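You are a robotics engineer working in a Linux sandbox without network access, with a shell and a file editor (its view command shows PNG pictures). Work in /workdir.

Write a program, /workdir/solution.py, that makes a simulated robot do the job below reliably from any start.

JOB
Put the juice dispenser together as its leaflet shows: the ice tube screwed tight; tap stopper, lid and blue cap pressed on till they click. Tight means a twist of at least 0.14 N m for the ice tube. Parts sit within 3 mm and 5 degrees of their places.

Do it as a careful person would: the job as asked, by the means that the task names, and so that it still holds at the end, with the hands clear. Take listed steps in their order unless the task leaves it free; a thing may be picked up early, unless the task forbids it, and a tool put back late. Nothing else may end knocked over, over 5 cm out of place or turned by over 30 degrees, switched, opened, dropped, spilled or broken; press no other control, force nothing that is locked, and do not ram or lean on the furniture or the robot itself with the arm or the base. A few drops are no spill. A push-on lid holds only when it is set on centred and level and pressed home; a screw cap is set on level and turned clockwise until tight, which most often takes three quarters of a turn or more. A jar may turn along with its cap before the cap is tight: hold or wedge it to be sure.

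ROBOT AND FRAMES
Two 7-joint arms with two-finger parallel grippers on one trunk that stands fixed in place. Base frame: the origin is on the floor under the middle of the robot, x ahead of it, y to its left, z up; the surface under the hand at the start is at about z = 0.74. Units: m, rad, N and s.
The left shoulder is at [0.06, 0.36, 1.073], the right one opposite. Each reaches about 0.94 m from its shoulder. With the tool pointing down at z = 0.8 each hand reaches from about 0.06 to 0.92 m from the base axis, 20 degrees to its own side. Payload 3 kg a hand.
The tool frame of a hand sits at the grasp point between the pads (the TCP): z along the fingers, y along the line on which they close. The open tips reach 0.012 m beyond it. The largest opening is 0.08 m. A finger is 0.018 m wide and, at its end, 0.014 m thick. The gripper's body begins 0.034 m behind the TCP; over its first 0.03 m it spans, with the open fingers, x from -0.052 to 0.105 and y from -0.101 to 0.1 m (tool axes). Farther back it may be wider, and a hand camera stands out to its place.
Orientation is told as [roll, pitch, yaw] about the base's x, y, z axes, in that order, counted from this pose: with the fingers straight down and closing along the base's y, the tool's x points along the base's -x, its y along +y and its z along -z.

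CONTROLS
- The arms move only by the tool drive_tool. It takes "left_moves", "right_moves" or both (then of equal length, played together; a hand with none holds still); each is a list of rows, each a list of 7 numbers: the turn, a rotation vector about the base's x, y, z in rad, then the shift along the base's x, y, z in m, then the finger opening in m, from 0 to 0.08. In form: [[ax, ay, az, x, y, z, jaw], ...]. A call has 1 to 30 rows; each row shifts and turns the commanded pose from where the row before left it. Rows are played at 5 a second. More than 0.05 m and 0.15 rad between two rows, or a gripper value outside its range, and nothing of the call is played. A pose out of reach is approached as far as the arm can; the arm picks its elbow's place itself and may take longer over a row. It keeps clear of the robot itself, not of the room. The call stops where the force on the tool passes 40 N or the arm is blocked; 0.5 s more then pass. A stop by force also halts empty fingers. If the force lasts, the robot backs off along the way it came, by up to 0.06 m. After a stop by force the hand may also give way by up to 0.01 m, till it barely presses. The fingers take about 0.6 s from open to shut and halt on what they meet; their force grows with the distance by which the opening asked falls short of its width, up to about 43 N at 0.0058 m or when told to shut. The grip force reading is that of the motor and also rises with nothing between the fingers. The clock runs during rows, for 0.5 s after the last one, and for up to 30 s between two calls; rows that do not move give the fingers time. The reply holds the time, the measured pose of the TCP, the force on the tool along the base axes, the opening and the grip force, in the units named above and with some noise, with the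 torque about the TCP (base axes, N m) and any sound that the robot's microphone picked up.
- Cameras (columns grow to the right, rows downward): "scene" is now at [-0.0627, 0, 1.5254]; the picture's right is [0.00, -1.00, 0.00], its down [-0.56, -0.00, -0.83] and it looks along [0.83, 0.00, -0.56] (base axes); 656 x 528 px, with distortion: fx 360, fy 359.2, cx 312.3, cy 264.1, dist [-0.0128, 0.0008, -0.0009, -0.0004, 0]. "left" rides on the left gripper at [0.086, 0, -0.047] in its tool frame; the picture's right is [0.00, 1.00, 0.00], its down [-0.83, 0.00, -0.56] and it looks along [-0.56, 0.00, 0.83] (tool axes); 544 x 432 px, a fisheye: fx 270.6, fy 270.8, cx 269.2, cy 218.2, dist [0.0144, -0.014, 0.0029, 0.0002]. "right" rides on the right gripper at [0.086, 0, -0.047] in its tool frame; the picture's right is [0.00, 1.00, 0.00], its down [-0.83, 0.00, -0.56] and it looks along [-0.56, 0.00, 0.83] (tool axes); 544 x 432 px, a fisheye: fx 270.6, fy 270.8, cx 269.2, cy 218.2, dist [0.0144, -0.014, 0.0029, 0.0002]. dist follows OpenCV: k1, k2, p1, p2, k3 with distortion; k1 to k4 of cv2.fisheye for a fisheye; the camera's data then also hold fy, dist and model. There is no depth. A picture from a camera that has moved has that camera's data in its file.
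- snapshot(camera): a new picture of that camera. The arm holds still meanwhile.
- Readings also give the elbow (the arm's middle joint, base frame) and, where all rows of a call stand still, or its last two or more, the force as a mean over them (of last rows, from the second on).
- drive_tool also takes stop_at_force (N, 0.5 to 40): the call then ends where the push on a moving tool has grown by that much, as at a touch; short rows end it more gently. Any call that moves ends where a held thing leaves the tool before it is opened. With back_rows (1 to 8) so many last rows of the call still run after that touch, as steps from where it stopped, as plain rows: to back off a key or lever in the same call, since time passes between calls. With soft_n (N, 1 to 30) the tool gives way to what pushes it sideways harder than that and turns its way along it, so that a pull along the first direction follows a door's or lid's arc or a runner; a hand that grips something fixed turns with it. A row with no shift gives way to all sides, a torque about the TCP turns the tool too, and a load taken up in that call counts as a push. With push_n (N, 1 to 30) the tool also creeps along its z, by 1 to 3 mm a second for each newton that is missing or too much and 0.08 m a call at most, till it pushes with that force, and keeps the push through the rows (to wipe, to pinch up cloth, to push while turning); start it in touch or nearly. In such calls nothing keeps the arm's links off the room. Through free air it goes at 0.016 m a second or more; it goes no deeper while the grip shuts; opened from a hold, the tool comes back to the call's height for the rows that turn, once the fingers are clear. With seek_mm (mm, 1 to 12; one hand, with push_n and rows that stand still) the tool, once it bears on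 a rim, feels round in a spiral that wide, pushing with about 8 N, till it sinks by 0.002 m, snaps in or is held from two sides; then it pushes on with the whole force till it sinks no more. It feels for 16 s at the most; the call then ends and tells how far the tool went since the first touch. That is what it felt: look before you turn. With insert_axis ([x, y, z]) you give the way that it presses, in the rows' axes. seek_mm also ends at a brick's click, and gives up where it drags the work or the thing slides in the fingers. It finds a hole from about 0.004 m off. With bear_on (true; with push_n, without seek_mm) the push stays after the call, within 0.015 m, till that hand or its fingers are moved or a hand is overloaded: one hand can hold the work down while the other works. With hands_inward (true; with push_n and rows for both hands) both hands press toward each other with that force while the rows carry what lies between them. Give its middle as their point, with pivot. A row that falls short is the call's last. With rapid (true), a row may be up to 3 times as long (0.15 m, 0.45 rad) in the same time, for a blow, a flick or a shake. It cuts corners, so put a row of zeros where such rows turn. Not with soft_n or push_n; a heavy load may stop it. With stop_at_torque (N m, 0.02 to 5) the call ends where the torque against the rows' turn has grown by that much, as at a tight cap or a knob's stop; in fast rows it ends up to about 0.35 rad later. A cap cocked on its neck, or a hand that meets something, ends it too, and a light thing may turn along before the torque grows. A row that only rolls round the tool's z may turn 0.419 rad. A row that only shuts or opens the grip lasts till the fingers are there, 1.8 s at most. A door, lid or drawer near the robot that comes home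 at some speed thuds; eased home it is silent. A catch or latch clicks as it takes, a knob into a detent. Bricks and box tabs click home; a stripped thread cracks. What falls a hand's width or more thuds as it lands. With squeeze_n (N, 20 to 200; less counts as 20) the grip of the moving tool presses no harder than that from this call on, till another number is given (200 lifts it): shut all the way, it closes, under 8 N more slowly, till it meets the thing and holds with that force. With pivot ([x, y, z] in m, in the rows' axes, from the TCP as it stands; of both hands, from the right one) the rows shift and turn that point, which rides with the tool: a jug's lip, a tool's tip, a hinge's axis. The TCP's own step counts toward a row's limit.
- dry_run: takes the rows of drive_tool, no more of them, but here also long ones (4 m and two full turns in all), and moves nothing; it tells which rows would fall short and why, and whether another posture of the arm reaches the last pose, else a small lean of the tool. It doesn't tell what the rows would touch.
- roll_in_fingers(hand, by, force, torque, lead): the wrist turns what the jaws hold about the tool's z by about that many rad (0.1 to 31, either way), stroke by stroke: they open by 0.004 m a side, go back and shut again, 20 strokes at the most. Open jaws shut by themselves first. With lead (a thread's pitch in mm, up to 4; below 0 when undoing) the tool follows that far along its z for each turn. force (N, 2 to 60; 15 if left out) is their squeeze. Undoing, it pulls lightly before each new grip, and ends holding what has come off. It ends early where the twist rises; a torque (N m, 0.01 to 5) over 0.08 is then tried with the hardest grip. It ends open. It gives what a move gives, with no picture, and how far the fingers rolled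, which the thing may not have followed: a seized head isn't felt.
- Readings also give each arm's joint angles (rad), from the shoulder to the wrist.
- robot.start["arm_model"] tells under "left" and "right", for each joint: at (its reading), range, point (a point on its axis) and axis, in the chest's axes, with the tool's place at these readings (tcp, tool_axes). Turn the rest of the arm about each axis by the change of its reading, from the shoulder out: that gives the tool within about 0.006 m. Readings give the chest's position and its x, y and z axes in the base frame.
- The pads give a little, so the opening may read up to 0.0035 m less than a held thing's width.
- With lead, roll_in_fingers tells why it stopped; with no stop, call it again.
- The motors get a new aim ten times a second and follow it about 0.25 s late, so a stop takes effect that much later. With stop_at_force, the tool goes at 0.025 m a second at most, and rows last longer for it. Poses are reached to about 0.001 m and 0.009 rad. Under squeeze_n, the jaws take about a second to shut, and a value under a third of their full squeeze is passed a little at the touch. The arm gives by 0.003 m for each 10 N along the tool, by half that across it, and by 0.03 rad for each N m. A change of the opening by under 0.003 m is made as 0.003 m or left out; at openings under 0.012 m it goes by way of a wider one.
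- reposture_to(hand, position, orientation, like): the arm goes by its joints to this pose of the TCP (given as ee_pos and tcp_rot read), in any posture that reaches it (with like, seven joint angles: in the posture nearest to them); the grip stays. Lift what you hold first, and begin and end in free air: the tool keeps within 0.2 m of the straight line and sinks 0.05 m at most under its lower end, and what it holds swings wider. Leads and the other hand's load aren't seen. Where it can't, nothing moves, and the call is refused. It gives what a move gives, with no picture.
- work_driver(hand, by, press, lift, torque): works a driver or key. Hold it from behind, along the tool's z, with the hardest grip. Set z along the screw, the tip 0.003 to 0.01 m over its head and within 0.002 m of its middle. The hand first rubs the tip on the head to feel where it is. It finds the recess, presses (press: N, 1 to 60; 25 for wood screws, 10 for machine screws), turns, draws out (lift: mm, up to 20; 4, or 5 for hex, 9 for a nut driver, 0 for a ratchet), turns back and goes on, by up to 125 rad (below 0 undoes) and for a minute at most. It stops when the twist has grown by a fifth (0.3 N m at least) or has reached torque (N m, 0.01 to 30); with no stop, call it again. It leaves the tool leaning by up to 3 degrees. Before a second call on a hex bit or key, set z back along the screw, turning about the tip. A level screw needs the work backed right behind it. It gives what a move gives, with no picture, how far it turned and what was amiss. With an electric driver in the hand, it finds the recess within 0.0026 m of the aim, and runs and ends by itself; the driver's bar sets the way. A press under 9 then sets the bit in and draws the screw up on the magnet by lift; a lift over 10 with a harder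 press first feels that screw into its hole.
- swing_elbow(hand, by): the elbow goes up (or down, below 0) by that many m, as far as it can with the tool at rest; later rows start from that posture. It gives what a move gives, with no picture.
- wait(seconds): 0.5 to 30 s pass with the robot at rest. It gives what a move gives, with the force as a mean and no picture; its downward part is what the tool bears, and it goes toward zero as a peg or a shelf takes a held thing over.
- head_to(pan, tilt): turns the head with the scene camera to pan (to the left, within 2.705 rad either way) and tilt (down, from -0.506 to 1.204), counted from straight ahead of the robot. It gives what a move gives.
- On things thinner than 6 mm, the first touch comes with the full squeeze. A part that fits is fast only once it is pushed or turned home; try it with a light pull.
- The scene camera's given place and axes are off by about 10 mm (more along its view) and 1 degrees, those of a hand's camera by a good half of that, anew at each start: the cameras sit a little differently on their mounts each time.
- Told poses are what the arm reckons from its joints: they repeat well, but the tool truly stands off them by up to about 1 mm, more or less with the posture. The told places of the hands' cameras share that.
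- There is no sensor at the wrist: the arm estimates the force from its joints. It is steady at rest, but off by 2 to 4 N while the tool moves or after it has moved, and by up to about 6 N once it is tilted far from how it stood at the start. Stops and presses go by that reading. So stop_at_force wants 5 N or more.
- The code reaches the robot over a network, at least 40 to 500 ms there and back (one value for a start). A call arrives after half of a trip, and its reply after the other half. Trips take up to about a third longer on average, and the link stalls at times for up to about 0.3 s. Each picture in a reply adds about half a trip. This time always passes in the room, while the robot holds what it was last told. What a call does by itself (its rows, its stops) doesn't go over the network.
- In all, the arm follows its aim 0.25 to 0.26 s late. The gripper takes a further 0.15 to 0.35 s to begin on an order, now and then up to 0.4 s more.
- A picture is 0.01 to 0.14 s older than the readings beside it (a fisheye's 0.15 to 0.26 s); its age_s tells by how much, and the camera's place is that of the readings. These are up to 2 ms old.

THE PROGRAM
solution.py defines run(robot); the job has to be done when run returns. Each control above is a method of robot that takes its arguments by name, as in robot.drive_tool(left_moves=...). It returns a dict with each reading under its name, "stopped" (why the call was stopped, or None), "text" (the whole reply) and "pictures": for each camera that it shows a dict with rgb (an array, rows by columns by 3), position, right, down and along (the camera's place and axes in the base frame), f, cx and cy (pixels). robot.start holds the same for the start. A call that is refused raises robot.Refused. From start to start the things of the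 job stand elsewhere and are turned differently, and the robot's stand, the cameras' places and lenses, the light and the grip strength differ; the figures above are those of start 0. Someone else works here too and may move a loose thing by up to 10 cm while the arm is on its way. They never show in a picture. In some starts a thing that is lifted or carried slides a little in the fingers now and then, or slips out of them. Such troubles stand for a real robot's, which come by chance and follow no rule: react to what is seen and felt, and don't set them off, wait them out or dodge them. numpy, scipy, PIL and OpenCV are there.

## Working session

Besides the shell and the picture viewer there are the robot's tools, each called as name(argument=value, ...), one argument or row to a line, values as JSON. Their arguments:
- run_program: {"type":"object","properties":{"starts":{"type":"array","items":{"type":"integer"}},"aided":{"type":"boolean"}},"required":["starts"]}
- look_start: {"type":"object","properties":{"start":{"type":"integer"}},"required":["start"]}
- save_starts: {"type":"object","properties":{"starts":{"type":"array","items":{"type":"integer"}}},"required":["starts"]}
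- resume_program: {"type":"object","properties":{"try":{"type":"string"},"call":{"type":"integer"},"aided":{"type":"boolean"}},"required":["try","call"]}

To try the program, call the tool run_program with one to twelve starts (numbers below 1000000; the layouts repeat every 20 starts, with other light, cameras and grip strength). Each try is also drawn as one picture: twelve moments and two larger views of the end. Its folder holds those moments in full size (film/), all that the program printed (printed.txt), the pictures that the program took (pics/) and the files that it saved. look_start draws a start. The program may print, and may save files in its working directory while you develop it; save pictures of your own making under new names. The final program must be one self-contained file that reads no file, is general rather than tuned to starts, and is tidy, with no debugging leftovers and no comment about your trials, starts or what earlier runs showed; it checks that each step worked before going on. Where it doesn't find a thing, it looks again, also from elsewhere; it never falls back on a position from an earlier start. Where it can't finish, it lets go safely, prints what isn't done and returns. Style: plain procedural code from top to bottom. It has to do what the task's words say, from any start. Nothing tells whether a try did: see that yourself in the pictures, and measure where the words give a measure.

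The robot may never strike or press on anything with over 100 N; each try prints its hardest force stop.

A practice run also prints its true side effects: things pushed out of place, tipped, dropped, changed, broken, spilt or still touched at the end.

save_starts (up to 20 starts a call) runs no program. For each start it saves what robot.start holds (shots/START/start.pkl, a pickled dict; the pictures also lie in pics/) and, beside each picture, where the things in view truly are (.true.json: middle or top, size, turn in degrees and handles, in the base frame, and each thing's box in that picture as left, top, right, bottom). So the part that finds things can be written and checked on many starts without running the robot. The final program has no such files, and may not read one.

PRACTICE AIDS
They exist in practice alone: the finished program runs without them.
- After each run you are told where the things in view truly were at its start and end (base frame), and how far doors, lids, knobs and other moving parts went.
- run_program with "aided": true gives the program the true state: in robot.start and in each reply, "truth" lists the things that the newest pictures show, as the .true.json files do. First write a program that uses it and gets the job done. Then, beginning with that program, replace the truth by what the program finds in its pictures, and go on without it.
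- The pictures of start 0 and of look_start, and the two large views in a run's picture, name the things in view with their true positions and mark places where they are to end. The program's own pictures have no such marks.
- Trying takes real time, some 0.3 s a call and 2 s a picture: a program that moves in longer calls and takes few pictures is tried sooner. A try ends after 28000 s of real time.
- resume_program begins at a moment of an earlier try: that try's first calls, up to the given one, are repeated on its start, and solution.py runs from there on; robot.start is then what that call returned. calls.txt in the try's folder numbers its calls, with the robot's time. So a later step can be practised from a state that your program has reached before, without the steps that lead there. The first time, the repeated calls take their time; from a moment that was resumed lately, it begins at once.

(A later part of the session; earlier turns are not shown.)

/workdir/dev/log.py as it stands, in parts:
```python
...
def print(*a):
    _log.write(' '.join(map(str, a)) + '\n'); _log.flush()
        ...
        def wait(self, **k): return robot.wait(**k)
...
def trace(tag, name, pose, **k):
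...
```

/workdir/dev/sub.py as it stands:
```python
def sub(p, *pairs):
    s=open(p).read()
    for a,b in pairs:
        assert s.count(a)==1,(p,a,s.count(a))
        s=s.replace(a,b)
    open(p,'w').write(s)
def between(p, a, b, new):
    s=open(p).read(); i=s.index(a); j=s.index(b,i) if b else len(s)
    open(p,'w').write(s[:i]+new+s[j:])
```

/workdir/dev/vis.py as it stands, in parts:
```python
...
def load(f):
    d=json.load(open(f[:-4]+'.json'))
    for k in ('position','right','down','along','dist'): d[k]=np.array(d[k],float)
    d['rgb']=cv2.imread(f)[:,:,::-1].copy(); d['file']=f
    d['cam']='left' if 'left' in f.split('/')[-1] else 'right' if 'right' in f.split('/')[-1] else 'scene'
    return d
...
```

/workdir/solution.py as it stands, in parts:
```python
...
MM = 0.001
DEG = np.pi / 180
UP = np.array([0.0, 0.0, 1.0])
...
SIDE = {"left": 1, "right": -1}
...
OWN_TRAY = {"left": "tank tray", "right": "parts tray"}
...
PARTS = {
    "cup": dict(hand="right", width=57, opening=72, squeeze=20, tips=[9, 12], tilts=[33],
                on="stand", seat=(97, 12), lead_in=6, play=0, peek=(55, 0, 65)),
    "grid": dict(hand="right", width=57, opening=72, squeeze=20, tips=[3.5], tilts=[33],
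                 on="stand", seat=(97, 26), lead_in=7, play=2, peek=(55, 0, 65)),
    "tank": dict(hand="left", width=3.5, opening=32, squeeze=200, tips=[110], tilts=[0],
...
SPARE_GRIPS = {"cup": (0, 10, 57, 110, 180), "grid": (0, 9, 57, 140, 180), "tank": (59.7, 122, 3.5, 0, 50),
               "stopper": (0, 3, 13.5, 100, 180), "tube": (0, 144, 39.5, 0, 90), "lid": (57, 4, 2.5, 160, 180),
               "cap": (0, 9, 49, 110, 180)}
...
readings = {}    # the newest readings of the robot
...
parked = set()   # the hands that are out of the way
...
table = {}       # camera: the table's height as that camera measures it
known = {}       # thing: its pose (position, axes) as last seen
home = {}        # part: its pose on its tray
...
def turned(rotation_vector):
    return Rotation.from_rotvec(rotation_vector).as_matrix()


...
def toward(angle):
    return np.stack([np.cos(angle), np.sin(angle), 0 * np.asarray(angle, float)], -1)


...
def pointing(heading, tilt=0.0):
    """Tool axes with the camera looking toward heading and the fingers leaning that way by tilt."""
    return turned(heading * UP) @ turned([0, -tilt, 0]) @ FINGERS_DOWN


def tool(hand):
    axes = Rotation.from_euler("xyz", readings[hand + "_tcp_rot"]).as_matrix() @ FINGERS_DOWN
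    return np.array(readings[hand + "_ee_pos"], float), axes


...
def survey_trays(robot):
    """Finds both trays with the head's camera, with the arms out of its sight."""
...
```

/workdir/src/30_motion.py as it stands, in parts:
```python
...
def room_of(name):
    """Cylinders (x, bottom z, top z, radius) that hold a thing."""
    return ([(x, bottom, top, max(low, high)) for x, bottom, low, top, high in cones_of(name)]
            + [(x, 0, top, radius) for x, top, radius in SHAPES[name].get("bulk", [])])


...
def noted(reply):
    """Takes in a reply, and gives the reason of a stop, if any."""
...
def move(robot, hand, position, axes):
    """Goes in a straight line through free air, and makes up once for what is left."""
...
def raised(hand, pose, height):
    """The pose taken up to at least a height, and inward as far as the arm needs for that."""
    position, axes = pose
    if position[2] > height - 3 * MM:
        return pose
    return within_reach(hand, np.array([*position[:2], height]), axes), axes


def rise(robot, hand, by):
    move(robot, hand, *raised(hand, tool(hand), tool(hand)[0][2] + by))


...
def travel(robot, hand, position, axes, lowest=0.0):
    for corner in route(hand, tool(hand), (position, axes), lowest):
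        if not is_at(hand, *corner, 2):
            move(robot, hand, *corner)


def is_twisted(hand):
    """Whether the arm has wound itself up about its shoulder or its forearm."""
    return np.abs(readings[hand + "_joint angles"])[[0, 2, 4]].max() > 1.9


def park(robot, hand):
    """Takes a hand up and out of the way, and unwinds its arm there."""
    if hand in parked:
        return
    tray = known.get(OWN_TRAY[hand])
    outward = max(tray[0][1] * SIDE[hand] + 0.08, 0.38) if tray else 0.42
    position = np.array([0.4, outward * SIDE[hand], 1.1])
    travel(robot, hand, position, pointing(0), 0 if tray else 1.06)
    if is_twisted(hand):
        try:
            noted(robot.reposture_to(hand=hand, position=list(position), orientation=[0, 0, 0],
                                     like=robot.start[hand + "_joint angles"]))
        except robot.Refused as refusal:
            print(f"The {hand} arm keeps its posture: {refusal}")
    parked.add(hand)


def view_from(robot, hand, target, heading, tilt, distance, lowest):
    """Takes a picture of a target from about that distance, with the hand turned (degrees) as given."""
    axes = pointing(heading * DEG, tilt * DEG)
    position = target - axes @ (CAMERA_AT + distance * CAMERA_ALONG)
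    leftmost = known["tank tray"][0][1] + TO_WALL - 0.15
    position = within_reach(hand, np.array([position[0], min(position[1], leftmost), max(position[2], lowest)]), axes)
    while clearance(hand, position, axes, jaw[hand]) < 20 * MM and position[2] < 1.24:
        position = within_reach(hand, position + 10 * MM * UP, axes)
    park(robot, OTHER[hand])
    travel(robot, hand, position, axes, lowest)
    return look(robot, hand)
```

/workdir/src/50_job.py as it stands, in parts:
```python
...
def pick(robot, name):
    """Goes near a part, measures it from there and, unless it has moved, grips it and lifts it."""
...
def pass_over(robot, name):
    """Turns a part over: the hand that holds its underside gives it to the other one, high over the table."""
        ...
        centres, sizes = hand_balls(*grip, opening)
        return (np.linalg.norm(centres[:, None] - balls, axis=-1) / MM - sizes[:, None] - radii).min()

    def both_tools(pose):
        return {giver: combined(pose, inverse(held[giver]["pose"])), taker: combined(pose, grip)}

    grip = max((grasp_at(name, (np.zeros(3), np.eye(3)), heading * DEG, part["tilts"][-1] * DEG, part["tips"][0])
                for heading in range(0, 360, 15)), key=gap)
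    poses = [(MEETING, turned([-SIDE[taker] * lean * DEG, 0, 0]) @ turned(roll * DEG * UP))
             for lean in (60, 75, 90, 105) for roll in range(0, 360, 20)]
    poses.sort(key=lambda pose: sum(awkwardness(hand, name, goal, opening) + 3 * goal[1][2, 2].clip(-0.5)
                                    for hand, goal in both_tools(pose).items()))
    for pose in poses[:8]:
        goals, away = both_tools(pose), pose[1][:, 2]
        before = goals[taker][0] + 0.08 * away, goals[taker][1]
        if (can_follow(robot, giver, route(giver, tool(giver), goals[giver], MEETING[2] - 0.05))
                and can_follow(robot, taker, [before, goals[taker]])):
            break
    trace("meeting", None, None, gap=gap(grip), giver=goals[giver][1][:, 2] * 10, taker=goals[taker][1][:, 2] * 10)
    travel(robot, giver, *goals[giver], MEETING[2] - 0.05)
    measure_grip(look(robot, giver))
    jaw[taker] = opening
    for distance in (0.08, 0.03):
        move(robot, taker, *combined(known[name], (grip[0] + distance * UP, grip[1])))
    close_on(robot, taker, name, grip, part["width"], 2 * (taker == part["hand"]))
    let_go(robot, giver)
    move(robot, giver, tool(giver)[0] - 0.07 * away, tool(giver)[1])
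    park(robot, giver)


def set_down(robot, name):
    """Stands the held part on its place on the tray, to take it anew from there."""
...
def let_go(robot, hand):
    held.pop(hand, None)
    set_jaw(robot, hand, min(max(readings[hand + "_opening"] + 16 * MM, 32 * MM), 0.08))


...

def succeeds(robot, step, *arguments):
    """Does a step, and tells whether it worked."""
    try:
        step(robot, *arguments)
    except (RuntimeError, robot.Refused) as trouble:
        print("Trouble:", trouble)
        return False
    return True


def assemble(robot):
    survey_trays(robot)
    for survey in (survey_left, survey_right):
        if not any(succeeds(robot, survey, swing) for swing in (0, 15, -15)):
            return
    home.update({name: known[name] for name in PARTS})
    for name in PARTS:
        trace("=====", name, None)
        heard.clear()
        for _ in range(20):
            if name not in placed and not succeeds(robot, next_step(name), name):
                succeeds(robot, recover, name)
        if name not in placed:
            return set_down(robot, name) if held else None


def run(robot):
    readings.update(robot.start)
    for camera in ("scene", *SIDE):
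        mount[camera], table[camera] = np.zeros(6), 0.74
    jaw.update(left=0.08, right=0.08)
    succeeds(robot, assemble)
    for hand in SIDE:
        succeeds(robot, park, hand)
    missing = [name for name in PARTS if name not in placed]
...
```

View /workdir/runs/025_start3/film.png

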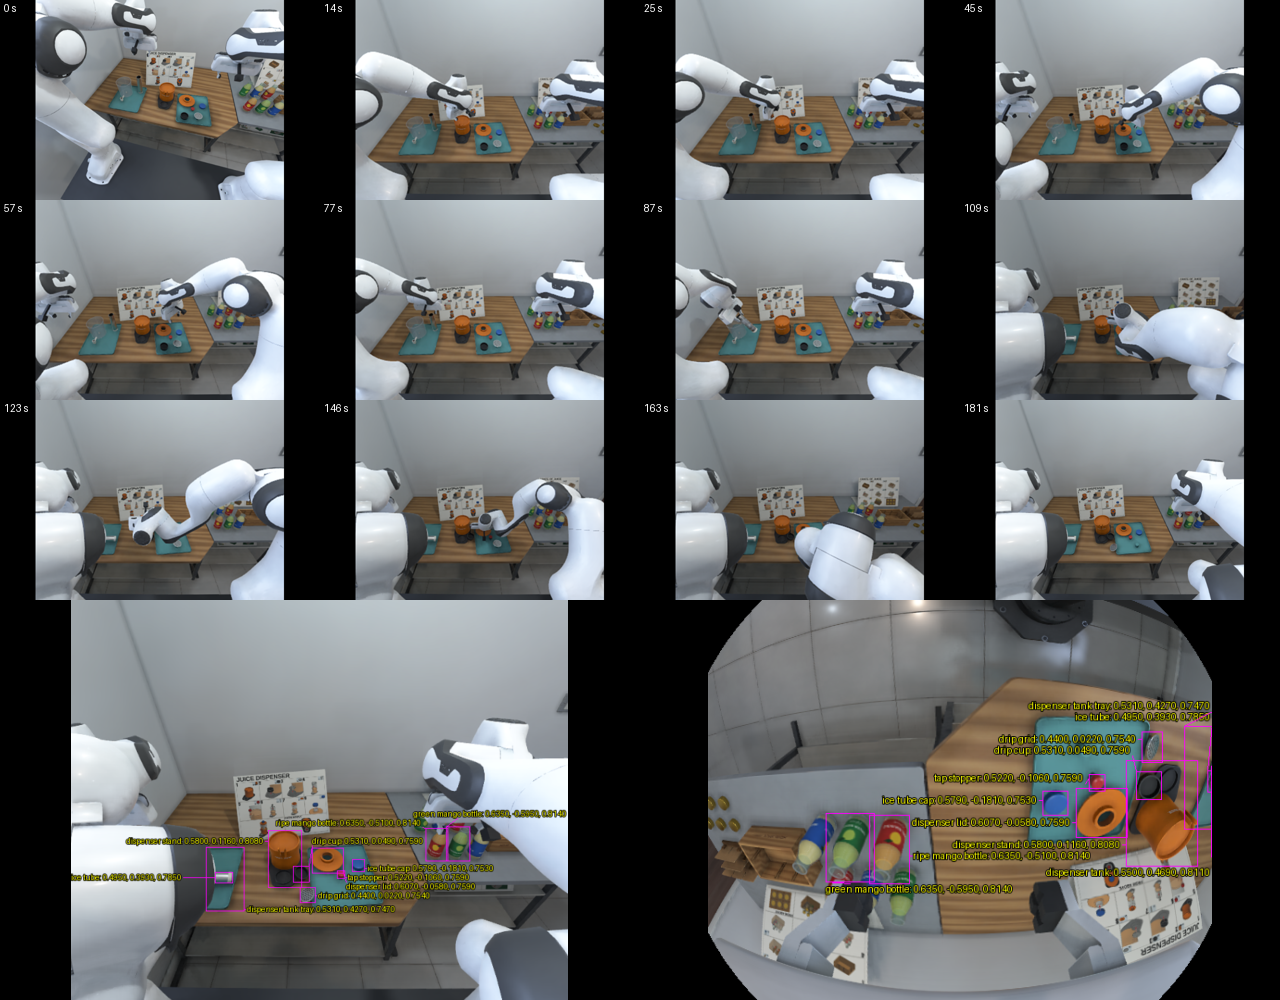

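```bash
cd /workdir && python3 - <<'EOF'
exec(open('dev/sub.py').read())
between('src/30_motion.py','def park(','def view_from(','''def succeeds(robot, step, *arguments):
    """Does a step, and tells whether it worked."""
    try:
        step(robot, *arguments)
    except (RuntimeError, robot.Refused) as trouble:
        print("Trouble:", trouble)
        return False
    return True


def unwind(robot, hand, position):
    """Takes the arm by its joints into the posture that it had at the start, with the fingers down at a position."""
    stopped = noted(robot.reposture_to(hand=hand, position=list(position), orientation=[0, 0, 0],
                                       like=robot.start[hand + "_joint angles"]))
    if stopped:
        raise RuntimeError(f"the {hand} hand was stopped: {stopped}")


def park(robot, hand):
    """Takes a hand up and out of the way, and unwinds its arm there."""
    if hand in parked:
        return
    tray = known.get(OWN_TRAY[hand])
    outward = max(tray[0][1] * SIDE[hand] + 0.08, 0.38) if tray else 0.42
    position = np.array([0.4, outward * SIDE[hand], 1.1])
    if not succeeds(robot, travel, hand, position, pointing(0), 0 if tray else 1.06):
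        move(robot, hand, *raised(hand, tool(hand), 1.12))
        unwind(robot, hand, position)
    elif is_twisted(hand):
        succeeds(robot, unwind, hand, position)
    parked.add(hand)


''')
between('src/50_job.py','def succeeds(','def assemble(','')
sub('src/30_motion.py',('np.abs(readings[hand + "_joint angles"])[[0, 2, 4]].max() > 1.9','any(np.abs(readings[hand + "_joint angles"])[[0, 2, 4]] > (1.9, 1.9, 1.4))'))
EOF
cat > dev/lab2.py <<'EOF'

# ---- lab: leaves parts lying about
def mess(robot, name, rng):
    global grasp_at, turn_stand
    keep = grasp_at, turn_stand, home[name], dict(PARTS[name])
    turn_stand = lambda robot: None
    hand = PARTS[name]['hand']
    try:
        for _ in range(3):
            if not held: pick(robot, name)
        if name == 'tube':
            axes = pointing(rng.uniform(-15, 15) * DEG, -28 * DEG)
            travel(robot, hand, known['tank tray'][0] + [-0.05, -0.07, 0.146], axes, 0.93)
            let_go(robot, hand); robot.wait(seconds=1); known.pop(name); rise(robot, hand, 0.1)
        else:
            r, h, w, _, _ = SPARE_GRIPS[name]
            lean = 125 if name == 'stopper' else 180
            back = {'cup': 8, 'grid': 11, 'cap': 8, 'stopper': 0, 'lid': 8}[name]
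            grasp_at = lambda name, pose, heading, tilt, tips: ((r * toward(heading - np.pi / 2) + (h - back) * UP) * MM, pointing(heading, lean * DEG))
            PARTS[name].update(width=w, opening=w + 16)
            up = UP.copy()
            pass_over(robot, name)
            top = max(z for _, _, z, _ in room_of(name))
            spot = home[name][0] * [1, 1, 0] + [0, 0, table['left'] + 0.004] + {'grid': [-0.0, 0.095, 0], 'stopper': [-0.07, 0.055, 0]}.get(name, 0)
            if name in ('cup',): spot = spot + [-0.02, 0.13, -0.004]
            home[name] = (spot + 0.0137 * UP, turned([0, np.pi / 2, 0])) if name == 'stopper' else (spot + top * MM * UP, turned([np.pi, 0, 0]))
            set_down(robot, name)
            known[name] = home[name]
    except RuntimeError as e:
        print('Trouble', e)
        for h in SIDE: let_go(robot, h); succeeds(robot, draw_back, h)
    grasp_at, turn_stand, home[name] = keep[:3]; PARTS[name].update(keep[3])
    for h in SIDE: succeeds(robot, park, h)
def assemble(robot):
    survey_trays(robot)
    for survey in (survey_left, survey_right):
        any(succeeds(robot, survey, swing) for swing in (0, 15, -15))
    home.update({name: known[name] for name in PARTS})
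    rng = np.random.default_rng(int(robot.start['left_ee_pos'][0] * 1e4))
    for name in ('cup', 'grid', 'cap', 'lid', 'stopper', 'tube'):
        trace('=====', name, None)
        mess(robot, name, rng)
    print('  ===== views')
    tray = known['parts tray'][0]
    for hand, spot in (('right', tray + [-0.05, 0.08, 0]), ('right', tray + [0.05, -0.02, 0]), ('left', known['tank tray'][0] + [0, -0.08, 0])):
        for heading, tilt in ((10, -15), (-60, -5), (-110, 5)):
            view_from(robot, hand, spot + 0.01 * UP, heading * SIDE[hand], tilt, 0.26, 0.98)
EOF
cat src/*.py dev/log.py dev/lab2.py | sed 's/(grip\[0\] + distance \* UP, grip\[1\])/(grip[0] - distance * UP * np.sign(grip[1][2, 2]), grip[1])/; s/goals, away = both_tools(pose), pose\[1\]\[:, 2\]/goals, away = both_tools(pose), -pose[1][:, 2] * np.sign(grip[1][2, 2])/; s/turned(\[-SIDE\[taker\] \* lean \* DEG, 0, 0\])/turned([-SIDE[taker] * (lean + 180 * (grip[1][2, 2] > 0)) * DEG, 0, 0])/' > solution.py
```

```text
(no output)
```

run_program(
  starts=[4,16],
  aided=true,
)

```text
start 4: the program ran to its end; ended at 497 s after 269 calls; force stops 1, the hardest at 148 N; side effects: none; picture: runs/026_start4/film.png
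truly, at the start (base frame, m): dispenser stand middle [0.445, 0.05, 0.808], turned 64.0 degrees; drip cup middle [0.403, -0.154, 0.754], turned -92.0 degrees; drip grid middle [0.403, -0.249, 0.773], turned -92.0 degrees; dispenser tank middle [0.522, 0.366, 0.811], turned -92.0 degrees; tap stopper middle [0.472, -0.216, 0.759], turned -92.0 degrees; ice tube middle [0.581, 0.244, 0.828], turned -92.0 degrees; dispenser lid middle [0.561, -0.176, 0.759], turned -92.0 degrees; ice tube cap middle [0.519, -0.298, 0.753], turned -92.0 degrees; dispenser leaflet middle [0.771, 0.14, 0.873], turned -92.0 degrees; ripe mango bottle middle [0.585, -0.61, 0.814], turned -40.0 degrees; dispenser parts tray middle [0.492, -0.222, 0.754], turned -92.0 degrees; dispenser tank tray middle [0.499, 0.327, 0.747], turned -92.0 degrees; green mango bottle middle [0.745, -0.61, 0.814], turned 10.0 degrees; green mango bottle middle [0.585, -0.695, 0.814], turned -15.0 degrees; mango milk bottle middle [0.745, -0.695, 0.814], turned 35.0 degrees
truly, at the end (base frame, m): dispenser stand middle [0.445, 0.05, 0.808], turned 64.0 degrees; drip cup middle [0.378, -0.029, 0.75], turned -8.0 degrees; drip grid middle [0.403, -0.154, 0.749], turned 151.0 degrees; dispenser tank middle [0.522, 0.366, 0.811], turned -92.0 degrees; tap stopper middle [0.508, -0.673, 0.754], turned -11.0 degrees; ice tube middle [0.479, 0.254, 0.764], turned -95.0 degrees; dispenser lid middle [0.578, -0.014, 0.756], turned -78.0 degrees; ice tube cap middle [0.518, -0.298, 0.753], turned 100.0 degrees; dispenser tank tray middle [0.499, 0.327, 0.747], turned -92.0 degrees; dispenser parts tray middle [0.491, -0.223, 0.754], turned -92.0 degrees; ripe mango bottle middle [0.585, -0.61, 0.814], turned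 -40.0 degrees
d one
Trouble: the left hand was stopped: stopped in row 1 (left hand): the arm was blocked; the commanded pose is now the measured one
Trouble: the right hand was stopped: stopped in row 1 (left hand): the arm was blocked (forearm on something outside); the commanded pose is now the measured one
Trouble: the left hand was stopped: stopped in row 2 (left hand): the arm was blocked (forearm on something outside); the commanded pose is now the measured one
Trouble the left hand fell short of its aim
Trouble: the left hand fell short of its aim
Not done: cup, grid, tank, stopper, tube, lid, cap.

start 16: the program ran to its end; ended at 411 s after 264 calls; force stops 0; side effects: jd drip on the floor; picture: runs/026_start16/film.png
truly, at the start (base frame, m): dispenser stand middle [0.498, 0.131, 0.808], turned 65.0 degrees; drip cup middle [0.407, -0.089, 0.754], turned -90.0 degrees; drip grid middle [0.409, -0.184, 0.773], turned -90.0 degrees; dispenser tank middle [0.497, 0.436, 0.811], turned -90.0 degrees; tap stopper middle [0.477, -0.149, 0.759], turned -90.0 degrees; ice tube middle [0.56, 0.316, 0.828], turned -90.0 degrees; dispenser lid middle [0.565, -0.106, 0.759], turned -90.0 degrees; ice tube cap middle [0.527, -0.229, 0.753], turned -90.0 degrees; dispenser leaflet middle [0.801, 0.078, 0.873], turned -95.0 degrees; dispenser tank tray middle [0.475, 0.397, 0.747], turned -90.0 degrees; dispenser parts tray middle [0.497, -0.154, 0.754], turned -90.0 degrees; ripe mango bottle middle [0.585, -0.56, 0.814], turned -40.0 degrees
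truly, at the end (base frame, m): dispenser stand middle [0.498, 0.131, 0.808], turned 65.0 degrees; drip grid middle [0.415, -0.092, 0.749], turned -37.0 degrees; dispenser tank middle [0.497, 0.436, 0.811], turned -90.0 degrees; tap stopper middle [0.488, -0.156, 0.76], turned -91.0 degrees; ice tube middle [0.452, 0.317, 0.764], turned -84.0 degrees; dispenser lid middle [0.444, 0.063, 0.805], turned 0.0 degrees; ice tube cap middle [0.469, -0.101, 0.753], turned 45.0 degrees; dispenser tank tray middle [0.475, 0.397, 0.747], turned -90.0 degrees; ripe mango bottle middle [0.585, -0.56, 0.814], turned -40.0 degrees; dispenser parts tray middle [0.505, -0.158, 0.754], turned -90.0 degrees; green mango bottle middle [0.585, -0.645, 0.814], turned -15.0 degrees
Trouble the left hand was stopped: stopped in row 25 (left hand): the arm was blocked (forearm on something outside); the commanded pose is now the measured one
Trouble the left hand fell short of its aim
Trouble: the left hand fell short of its aim
Trouble the fingers did not close on the lid
Trouble the hand touched something on its way to the stopper
Not done: cup, grid, tank, stopper, tube, lid, cap.
```

```bash
cd /workdir && for s in 4 16; do echo "### $s"; grep -h "=====\|meeting\|set down\|Trouble \|<call\|shut" runs/026_start$s/trace.txt | cut -c1-175 | head -34; done
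```

```text
### 4
  ===== cup 
  shut  opening=56.70
  meeting  gap=24.65 giver=(-4.8 8.3 -2.8) taker=(0.0 -10.0 -0.0)
  shut  opening=56.40
    <call 71 drive_tool t=144.6: stopped in row 3 (left hand): the force on the tool passed its limit at 148 N (the readings are from after the stop); the commanded pose is no
Trouble the left hand was stopped: stopped in row 3 (left hand): the force on the tool passed its limit at 148 N (the readings are from after the stop); the commanded pose is 
  ===== grid 
  shut  opening=56.70
  meeting  gap=23.21 giver=(4.7 7.3 -5.0) taker=(-0.0 -9.7 2.6)
  shut  opening=56.40
    <call 106 drive_tool t=211.5: stopped in row 10 (left hand): the force on the tool changed by as much as was asked; the commanded pose now lies on the row's line, as far a
  set down grid ERR(-0.3 -2.2 -52.3) tilt 179.8/179 proud=(0.9 -1.3 -0.0)
  ===== cap 
  shut  opening=48.90
  meeting  gap=30.34 giver=(0.1 8.6 5.0) taker=(-0.0 -8.7 -5.0)
  shut  opening=48.90
    <call 142 drive_tool t=282.6: stopped in row 10 (left hand): the force on the tool changed by as much as was asked; the commanded pose now lies on the row's line, as far a
  set down cap ERR(2.3 3.1 -49.2) tilt 179.9/179 proud=(1.2 2.4 0.4)
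  ===== lid 
  shut  opening=54.90
  meeting  gap=40.82 giver=(-4.5 8.8 1.5) taker=(0.0 -9.7 -2.6)
    <call 165 drive_tool t=324.7: stopped in row 15 (left hand): the arm was blocked (forearm on something outside); the commanded pose is now the measured one>
Trouble the left hand was stopped: stopped in row 15 (left hand): the arm was blocked (forearm on something outside); the commanded pose is now the measured one
    <call 168 drive_tool t=330.2: stopped in row 1 (left hand): the arm was blocked; the commanded pose is now the measured one>
    <call 169 drive_tool t=332.3: heard: thud>
    <call 170 drive_tool t=336.4: stopped in row 1 (left hand): the arm was blocked (forearm on something outside); the commanded pose is now the measured one>
    <call 171 drive_tool t=338.3: stopped in row 2 (left hand): the arm was blocked (forearm on something outside); the commanded pose is now the measured one>
  ===== stopper 
  shut  opening=26.70
  meeting  gap=15.41 giver=(3.8 8.1 -4.5) taker=(-3.5 -7.5 -5.7)
  shut  opening=12.60
    <call 211 drive_tool t=404.8: left hand out of reach, approached as far as the arm can: row 10 (row 10: the arm is stretched; short by 0.004 m and 0.105 rad)>
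    <call 212 drive_tool t=405.8: left hand out of reach, approached as far as the arm can: row 1 (row 1: the arm is stretched; short by 0.004 m and 0.105 rad)>
    <call 213 drive_tool t=406.7: left hand out of reach, approached as far as the arm can: row 1 (row 1: the arm is stretched; short by 0.004 m and 0.105 rad)>
### 16
  ===== cup 
  shut  opening=57.10
  meeting  gap=24.21 giver=(-5.4 7.9 -2.9) taker=(-0.0 -9.7 2.6)
    <call 58 drive_tool t=97.0: stopped in row 25 (left hand): the arm was blocked (forearm on something outside); the commanded pose is now the measured one>
Trouble the left hand was stopped: stopped in row 25 (left hand): the arm was blocked (forearm on something outside); the commanded pose is now the measured one
    <call 63 drive_tool t=102.5: heard: thud>
    <call 64 drive_tool t=103.4: heard: thud>
  ===== grid 
  shut  opening=56.70
  meeting  gap=23.30 giver=(4.5 7.4 -5.0) taker=(-0.0 -9.7 2.6)
  shut  opening=56.90
    <call 102 drive_tool t=181.7: stopped in row 10 (left hand): the force on the tool changed by as much as was asked; the commanded pose now lies on the row's line, as far a
  set down grid ERR(-1.0 0.0 -50.7) tilt 179.6/179 proud=(0.4 -0.8 0.6)
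  ===== cap 
  shut  opening=48.90
  meeting  gap=30.66 giver=(0.0 8.7 5.0) taker=(-0.0 -8.7 -5.0)
  shut  opening=48.90
    <call 135 drive_tool t=238.2: left hand out of reach, approached as far as the arm can: row 19 (row 19: the arm is stretched; short by 0.004 m and 0.052 rad)>
    <call 136 drive_tool t=239.0: left hand out of reach, approached as far as the arm can: row 1 (row 1: the arm is stretched; short by 0.004 m and 0.052 rad)>
    <call 137 drive_tool t=239.8: left hand out of reach, approached as far as the arm can: row 1 (row 1: the arm is stretched; short by 0.004 m and 0.052 rad)>
Trouble the left hand fell short of its aim
    <call 138 drive_tool t=240.9: heard: thud, thud>
    <call 139 drive_tool t=241.7: left hand out of reach, approached as far as the arm can: row 1 (row 1: the arm is stretched; short by 0.024 m and 0.0 rad)>
    <call 140 drive_tool t=242.6: left hand out of reach, approached as far as the arm can: row 1 (row 1: the arm is stretched; short by 0.023 m and 0.0 rad)>
  ===== lid 
  shut  opening=55.00
  meeting  gap=41.10 giver=(-2.4 9.4 2.5) taker=(-0.0 -9.7 2.6)
  shut  opening=5.70
Trouble the fingers did not close on the lid
    <call 182 drive_tool t=298.8: heard: thud>
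  ===== stopper 
    <call 203 drive_tool t=324.4: stopped in row 7 (right hand): the force on the tool changed by as much as was asked; the commanded pose now lies on the row's line, as far a
Trouble the hand touched something on its way to the stopper
  ===== tube 
```

View /workdir/runs/026_start4/film.png

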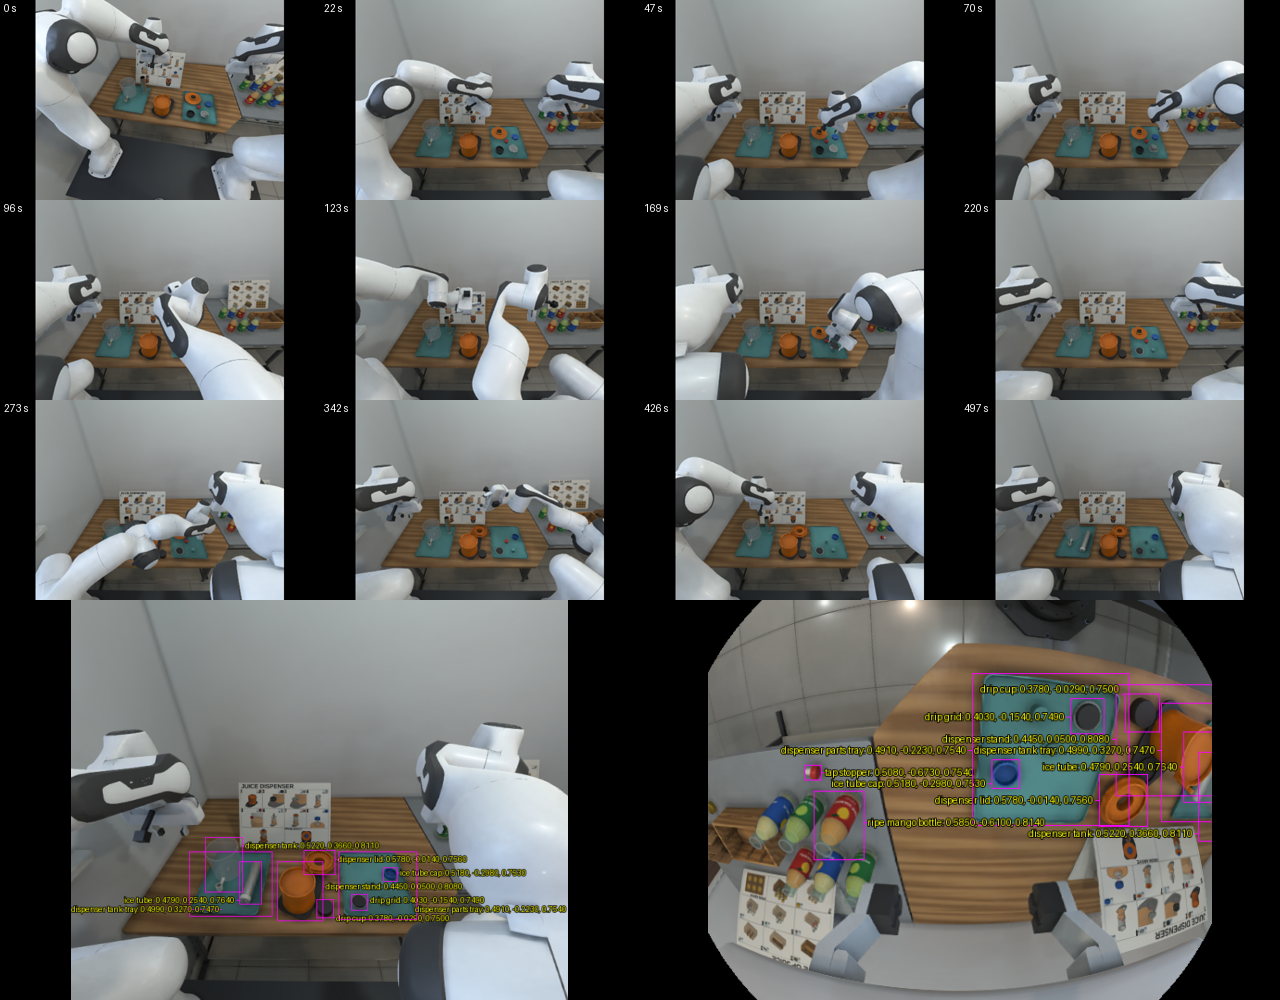

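```bash
cd /workdir && cat > dev/fk.py <<'EOF'
import pickle, glob, re, numpy as np
from scipy.spatial.transform import Rotation as R
S=pickle.load(open(sorted(glob.glob('shots/*/start.pkl'))[0],'rb'))
M=S['arm_model']; CH=np.array(S['chest position'])
def fk(hand,q):
    m=M[hand]; J=m['joints'] if 'joints' in m else m
    rot,off=np.eye(3),np.zeros(3); pts=[]
    for j,a in zip(J,q):
        p=np.array(j['point']); pts.append(off+rot@p)
        r=R.from_rotvec(np.array(j['axis'])*(a-j['at'])).as_matrix()
        off=off+rot@(p-r@p); rot=rot@r
    pts.append(off+rot@np.array(m['tcp']))
    return np.array(pts)+CH
def moves(run):
    for l in open(run+'/moves.txt'):
        m=re.match(r'(\d+) (\w+) (\w) .*q\[(.*?)\]',l)
        yield int(m.group(1)),{'l':'left','r':'right'}[m.group(3)],np.array(m.group(4).split(),float),l
EOF
python3 - <<'EOF'
exec(open('/workdir/dev/fk.py').read())
import json
np.set_printoptions(precision=2,suppress=True,linewidth=200)
print(json.dumps(M['left'],default=lambda a:np.round(a,3).tolist())[:1200])
print(fk('left',S['left_joint angles']),S['left_elbow'],S['left_ee_pos'])
for run,calls in (('runs/026_start4',(66,68,69,70,71,165,168,171)),('runs/026_start16',(58,60,90,92,93))):
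    for n,h,q,l in moves(run):
        if n in calls: print(n,h,l.split('(')[1][:22],q,'elbow',fk(h,q)[3])
EOF
```

```text
{"at": [0.24906, 0.00349, 0.0932, 2.19039, -0.00035, 0.94632, 0.34121], "range": [[-2.86234, 2.86234], [-1.72788, 1.72788], [-2.86234, 2.86234], [0.10472, 3.03687], [-2.86234, 2.86234], [-0.57596, 3.12414], [-3.64774, 2.07694]], "point": [[0.06, 0.36, 0.0], [0.06, 0.36, 0.0], [0.061, 0.3597, 0.316], [0.1388, 0.332, 0.3157], [0.4779, 0.2112, 0.1587], [0.4779, 0.2112, 0.1587], [0.5609, 0.1815, 0.0518]], "axis": [[0.0, 0.0, -1.0], [0.2465, 0.9691, 0.0], [-0.0033, 0.0008, -1.0], [0.3357, 0.942, -0.0003], [-0.765, 0.2728, 0.5834], [0.3359, 0.9419, 0.0], [-0.0015, 0.0005, 1.0]], "slides": [false, false, false, false, false, false, false], "tcp": [0.5611, 0.1815, -0.0482], "tool_axes": [[-1.0, 0.0014, -0.0015], [0.0014, 1.0, -0.0005], [0.0015, -0.0005, -1.0]]}Traceback (most recent call last):
  File "<stdin>", line 5, in <module>
  File "<string>", line 9, in fk
TypeError: string indices must be integers, not 'str'
```

```bash
cd /workdir && python3 - <<'EOF'
exec(open('dev/sub.py').read())
between('dev/fk.py',"    m=M[hand]","    pts.append(off+rot@np","""    m=M[hand]
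    rot,off=np.eye(3),np.zeros(3); pts=[]
    for p,ax,at,a in zip(np.array(m['point']),np.array(m['axis']),m['at'],q):
        pts.append(off+rot@p)
        r=R.from_rotvec(ax*(a-at)).as_matrix()
        off=off+rot@(p-r@p); rot=rot@r
""")
EOF
python3 - <<'EOF'
exec(open('/workdir/dev/fk.py').read())
np.set_printoptions(precision=2,suppress=True,linewidth=200)
print(fk('left',S['left_joint angles'])[[3,7]],S['left_elbow'],S['left_ee_pos'])
for run,calls in (('runs/026_start4',(66,68,69,70,71,165,168,171)),('runs/026_start16',(58,60,90,92,93))):
    for n,h,q,l in moves(run):
        if n in calls: print(n,h,l.split('(')[1][:22],q,'elbow',fk(h,q)[3])
print()
for run in sorted(glob.glob('runs/023*')):
    v=pickle.load(open(run+'/view008.pkl','rb')); ty=v['known']['tank tray'][0][1]
    e=[(fk(h,q)[2:5,1].max(),n,fk(h,q)[3,2]) for n,h,q,l in moves(run) if h=='left']
    low={h:min(fk(h,q)[3,2] for n,hh,q,l in moves(run) if hh==h) for h in ('left','right')}
    print(run[9:],'tray y %.2f'%ty,'max elbow y %.2f call %d z %.2f'%max(e),'over tray %.2f'%(max(e)[0]-ty),'lowest elbows %.2f %.2f'%tuple(low.values()))
EOF
```

```text
[[0.14 0.33 1.39]
 [0.56 0.18 1.03]] [0.139, 0.332, 1.389] [0.5609, 0.1818, 1.0249]
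66 right 423.2 -298.6 1114.7) r [ 2.12  1.45 -2.18  2.58  0.88  1.42 -1.74] elbow [-0.04 -0.06  1.16]
68 right 399.6 -380.0 1100.1) r [-0.07 -0.68  0.01  2.63  0.    1.2  -0.06] elbow [-0.07 -0.35  1.37]
69 left 394.7 -21.4 913.1) rot [-0.83 -1.11  1.64  2.25  1.07  1.15  1.  ] elbow [-0.07  0.09  1.21]
70 left 383.2 -24.5 882.3) rot [-0.86 -1.08  1.69  2.29  1.25  1.16  1.22] elbow [-0.06  0.09  1.21]
71 left 383.6 -23.1 810.1) rot [-0.95 -1.13  1.86  2.27  1.4   1.08  1.17] elbow [-0.05  0.07  1.19]
165 left 413.5 220.4 1138.5) ro [ 1.08 -1.22 -0.85  2.86 -0.8   0.66 -0.09] elbow [-0.02  0.63  1.23]
168 left 401.9 232.9 1165.7) ro [ 1.05 -1.31 -0.78  2.84 -0.73  0.77 -0.12] elbow [-0.03  0.64  1.21]
171 left 401.3 233.0 1165.5) ro [ 1.05 -1.3  -0.77  2.84 -0.72  0.77 -0.12] elbow [-0.03  0.64  1.21]
58 left 462.3 169.6 1121.1) ro [ 1.49 -1.29 -1.18  2.93  0.38 -0.2  -1.93] elbow [0.11 0.66 1.19]
60 left 462.1 170.2 1145.9) ro [ 1.46 -1.25 -1.09  2.91  0.41 -0.16 -1.87] elbow [0.1  0.65 1.21]
90 left 478.5 30.4 1141.4) rot [ 0.55 -0.05 -0.25  2.48  1.97  1.57 -1.6 ] elbow [0.13 0.34 1.39]
92 left 479.8 1.3 1148.0) rot [ 0.58 -0.04 -0.21  2.44  2.02  1.51 -1.59] elbow [0.13 0.34 1.39]
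93 right 480.5 -18.2 1154.6) ro [ 0.21 -0.36  0.47  2.44  1.66  0.41  0.23] elbow [ 0.01 -0.33  1.39]

start11 tray y 0.49 max elbow y 0.64 call 176 z 1.37 over tray 0.15 lowest elbows 1.34 1.24
start12 tray y 0.42 max elbow y 0.51 call 113 z 1.40 over tray 0.09 lowest elbows 1.37 1.24
start13 tray y 0.52 max elbow y 0.59 call 133 z 1.38 over tray 0.07 lowest elbows 1.33 1.20
start14 tray y 0.48 max elbow y 0.57 call 80 z 1.31 over tray 0.09 lowest elbows 1.30 1.22
start15 tray y 0.50 max elbow y 0.56 call 113 z 1.39 over tray 0.07 lowest elbows 1.36 1.20
start16 tray y 0.40 max elbow y 0.57 call 56 z 1.28 over tray 0.17 lowest elbows 1.28 1.17
start17 tray y 0.41 max elbow y 0.49 call 180 z 1.39 over tray 0.08 lowest elbows 1.33 1.24
start18 tray y 0.43 max elbow y 0.54 call 56 z 1.31 over tray 0.11 lowest elbows 1.31 1.23
start19 tray y 0.47 max elbow y 0.55 call 113 z 1.38 over tray 0.07 lowest elbows 1.34 1.23
start2 tray y 0.34 max elbow y 0.43 call 95 z 1.38 over tray 0.09 lowest elbows 1.34 1.16
start21 tray y 0.40 max elbow y 0.58 call 56 z 1.28 over tray 0.18 lowest elbows 1.28 1.25
start3 tray y 0.43 max elbow y 0.52 call 109 z 1.35 over tray 0.09 lowest elbows 1.33 1.19
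```

```bash
cd /workdir; ls; ls src dev runs | head -100; wc -l src/*.py
```

```text
__pycache__
dev
pics
runs
shots
solution.py
src
src_v1
start0
dev:
a.png
aided.py
b.png
ba.py
base.py
c.png
cal.pkl
cams.py
d.png
ev.py
ev2.py
fk.py
geo.py
lab1.py
lab2.py
log.py
mk.sh
mv.sh
o1.txt
o2.txt
off.py
ortho.py
ov.py
shapes.py
sheet.py
sheet0.png
sheet1.png
sheet2.png
sheet3.png
shp.py
side.py
st.py
sub.py
t1.py
t2.py
t3.py
t4.py
t5.py
t6.py
t_survey.py
tab.py
tr.sh
view.py
vis.py

runs:
002_start1
003_start7
004_start3
005_start3
006_start3
007_start1
008_start1
009_start1
010_start1
011_start0
012_start3
013_start1
014_start0
014_start12
014_start17
014_start2
014_start5
014_start8
015_start1
015_start3
016_start1
016_start3
017_start1
017_start3
018_start1
018_start3
019_start1
019_start3
020_start1
020_start8
021_start0
021_start10
021_start2
021_start4
021_start5
021_start6
021_start7
021_start9
022_start11
022_start2
022_start5
022_start7
023_start11
023_start12
023_start13
023_start14
023_start15
023_start16
023_start17
023_start18
023_start19
023_start2
023_start21
  158 src/10_head.py
  302 src/20_vision.py
  255 src/30_motion.py
  193 src/40_find.py
  465 src/50_job.py
 1373 total
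```

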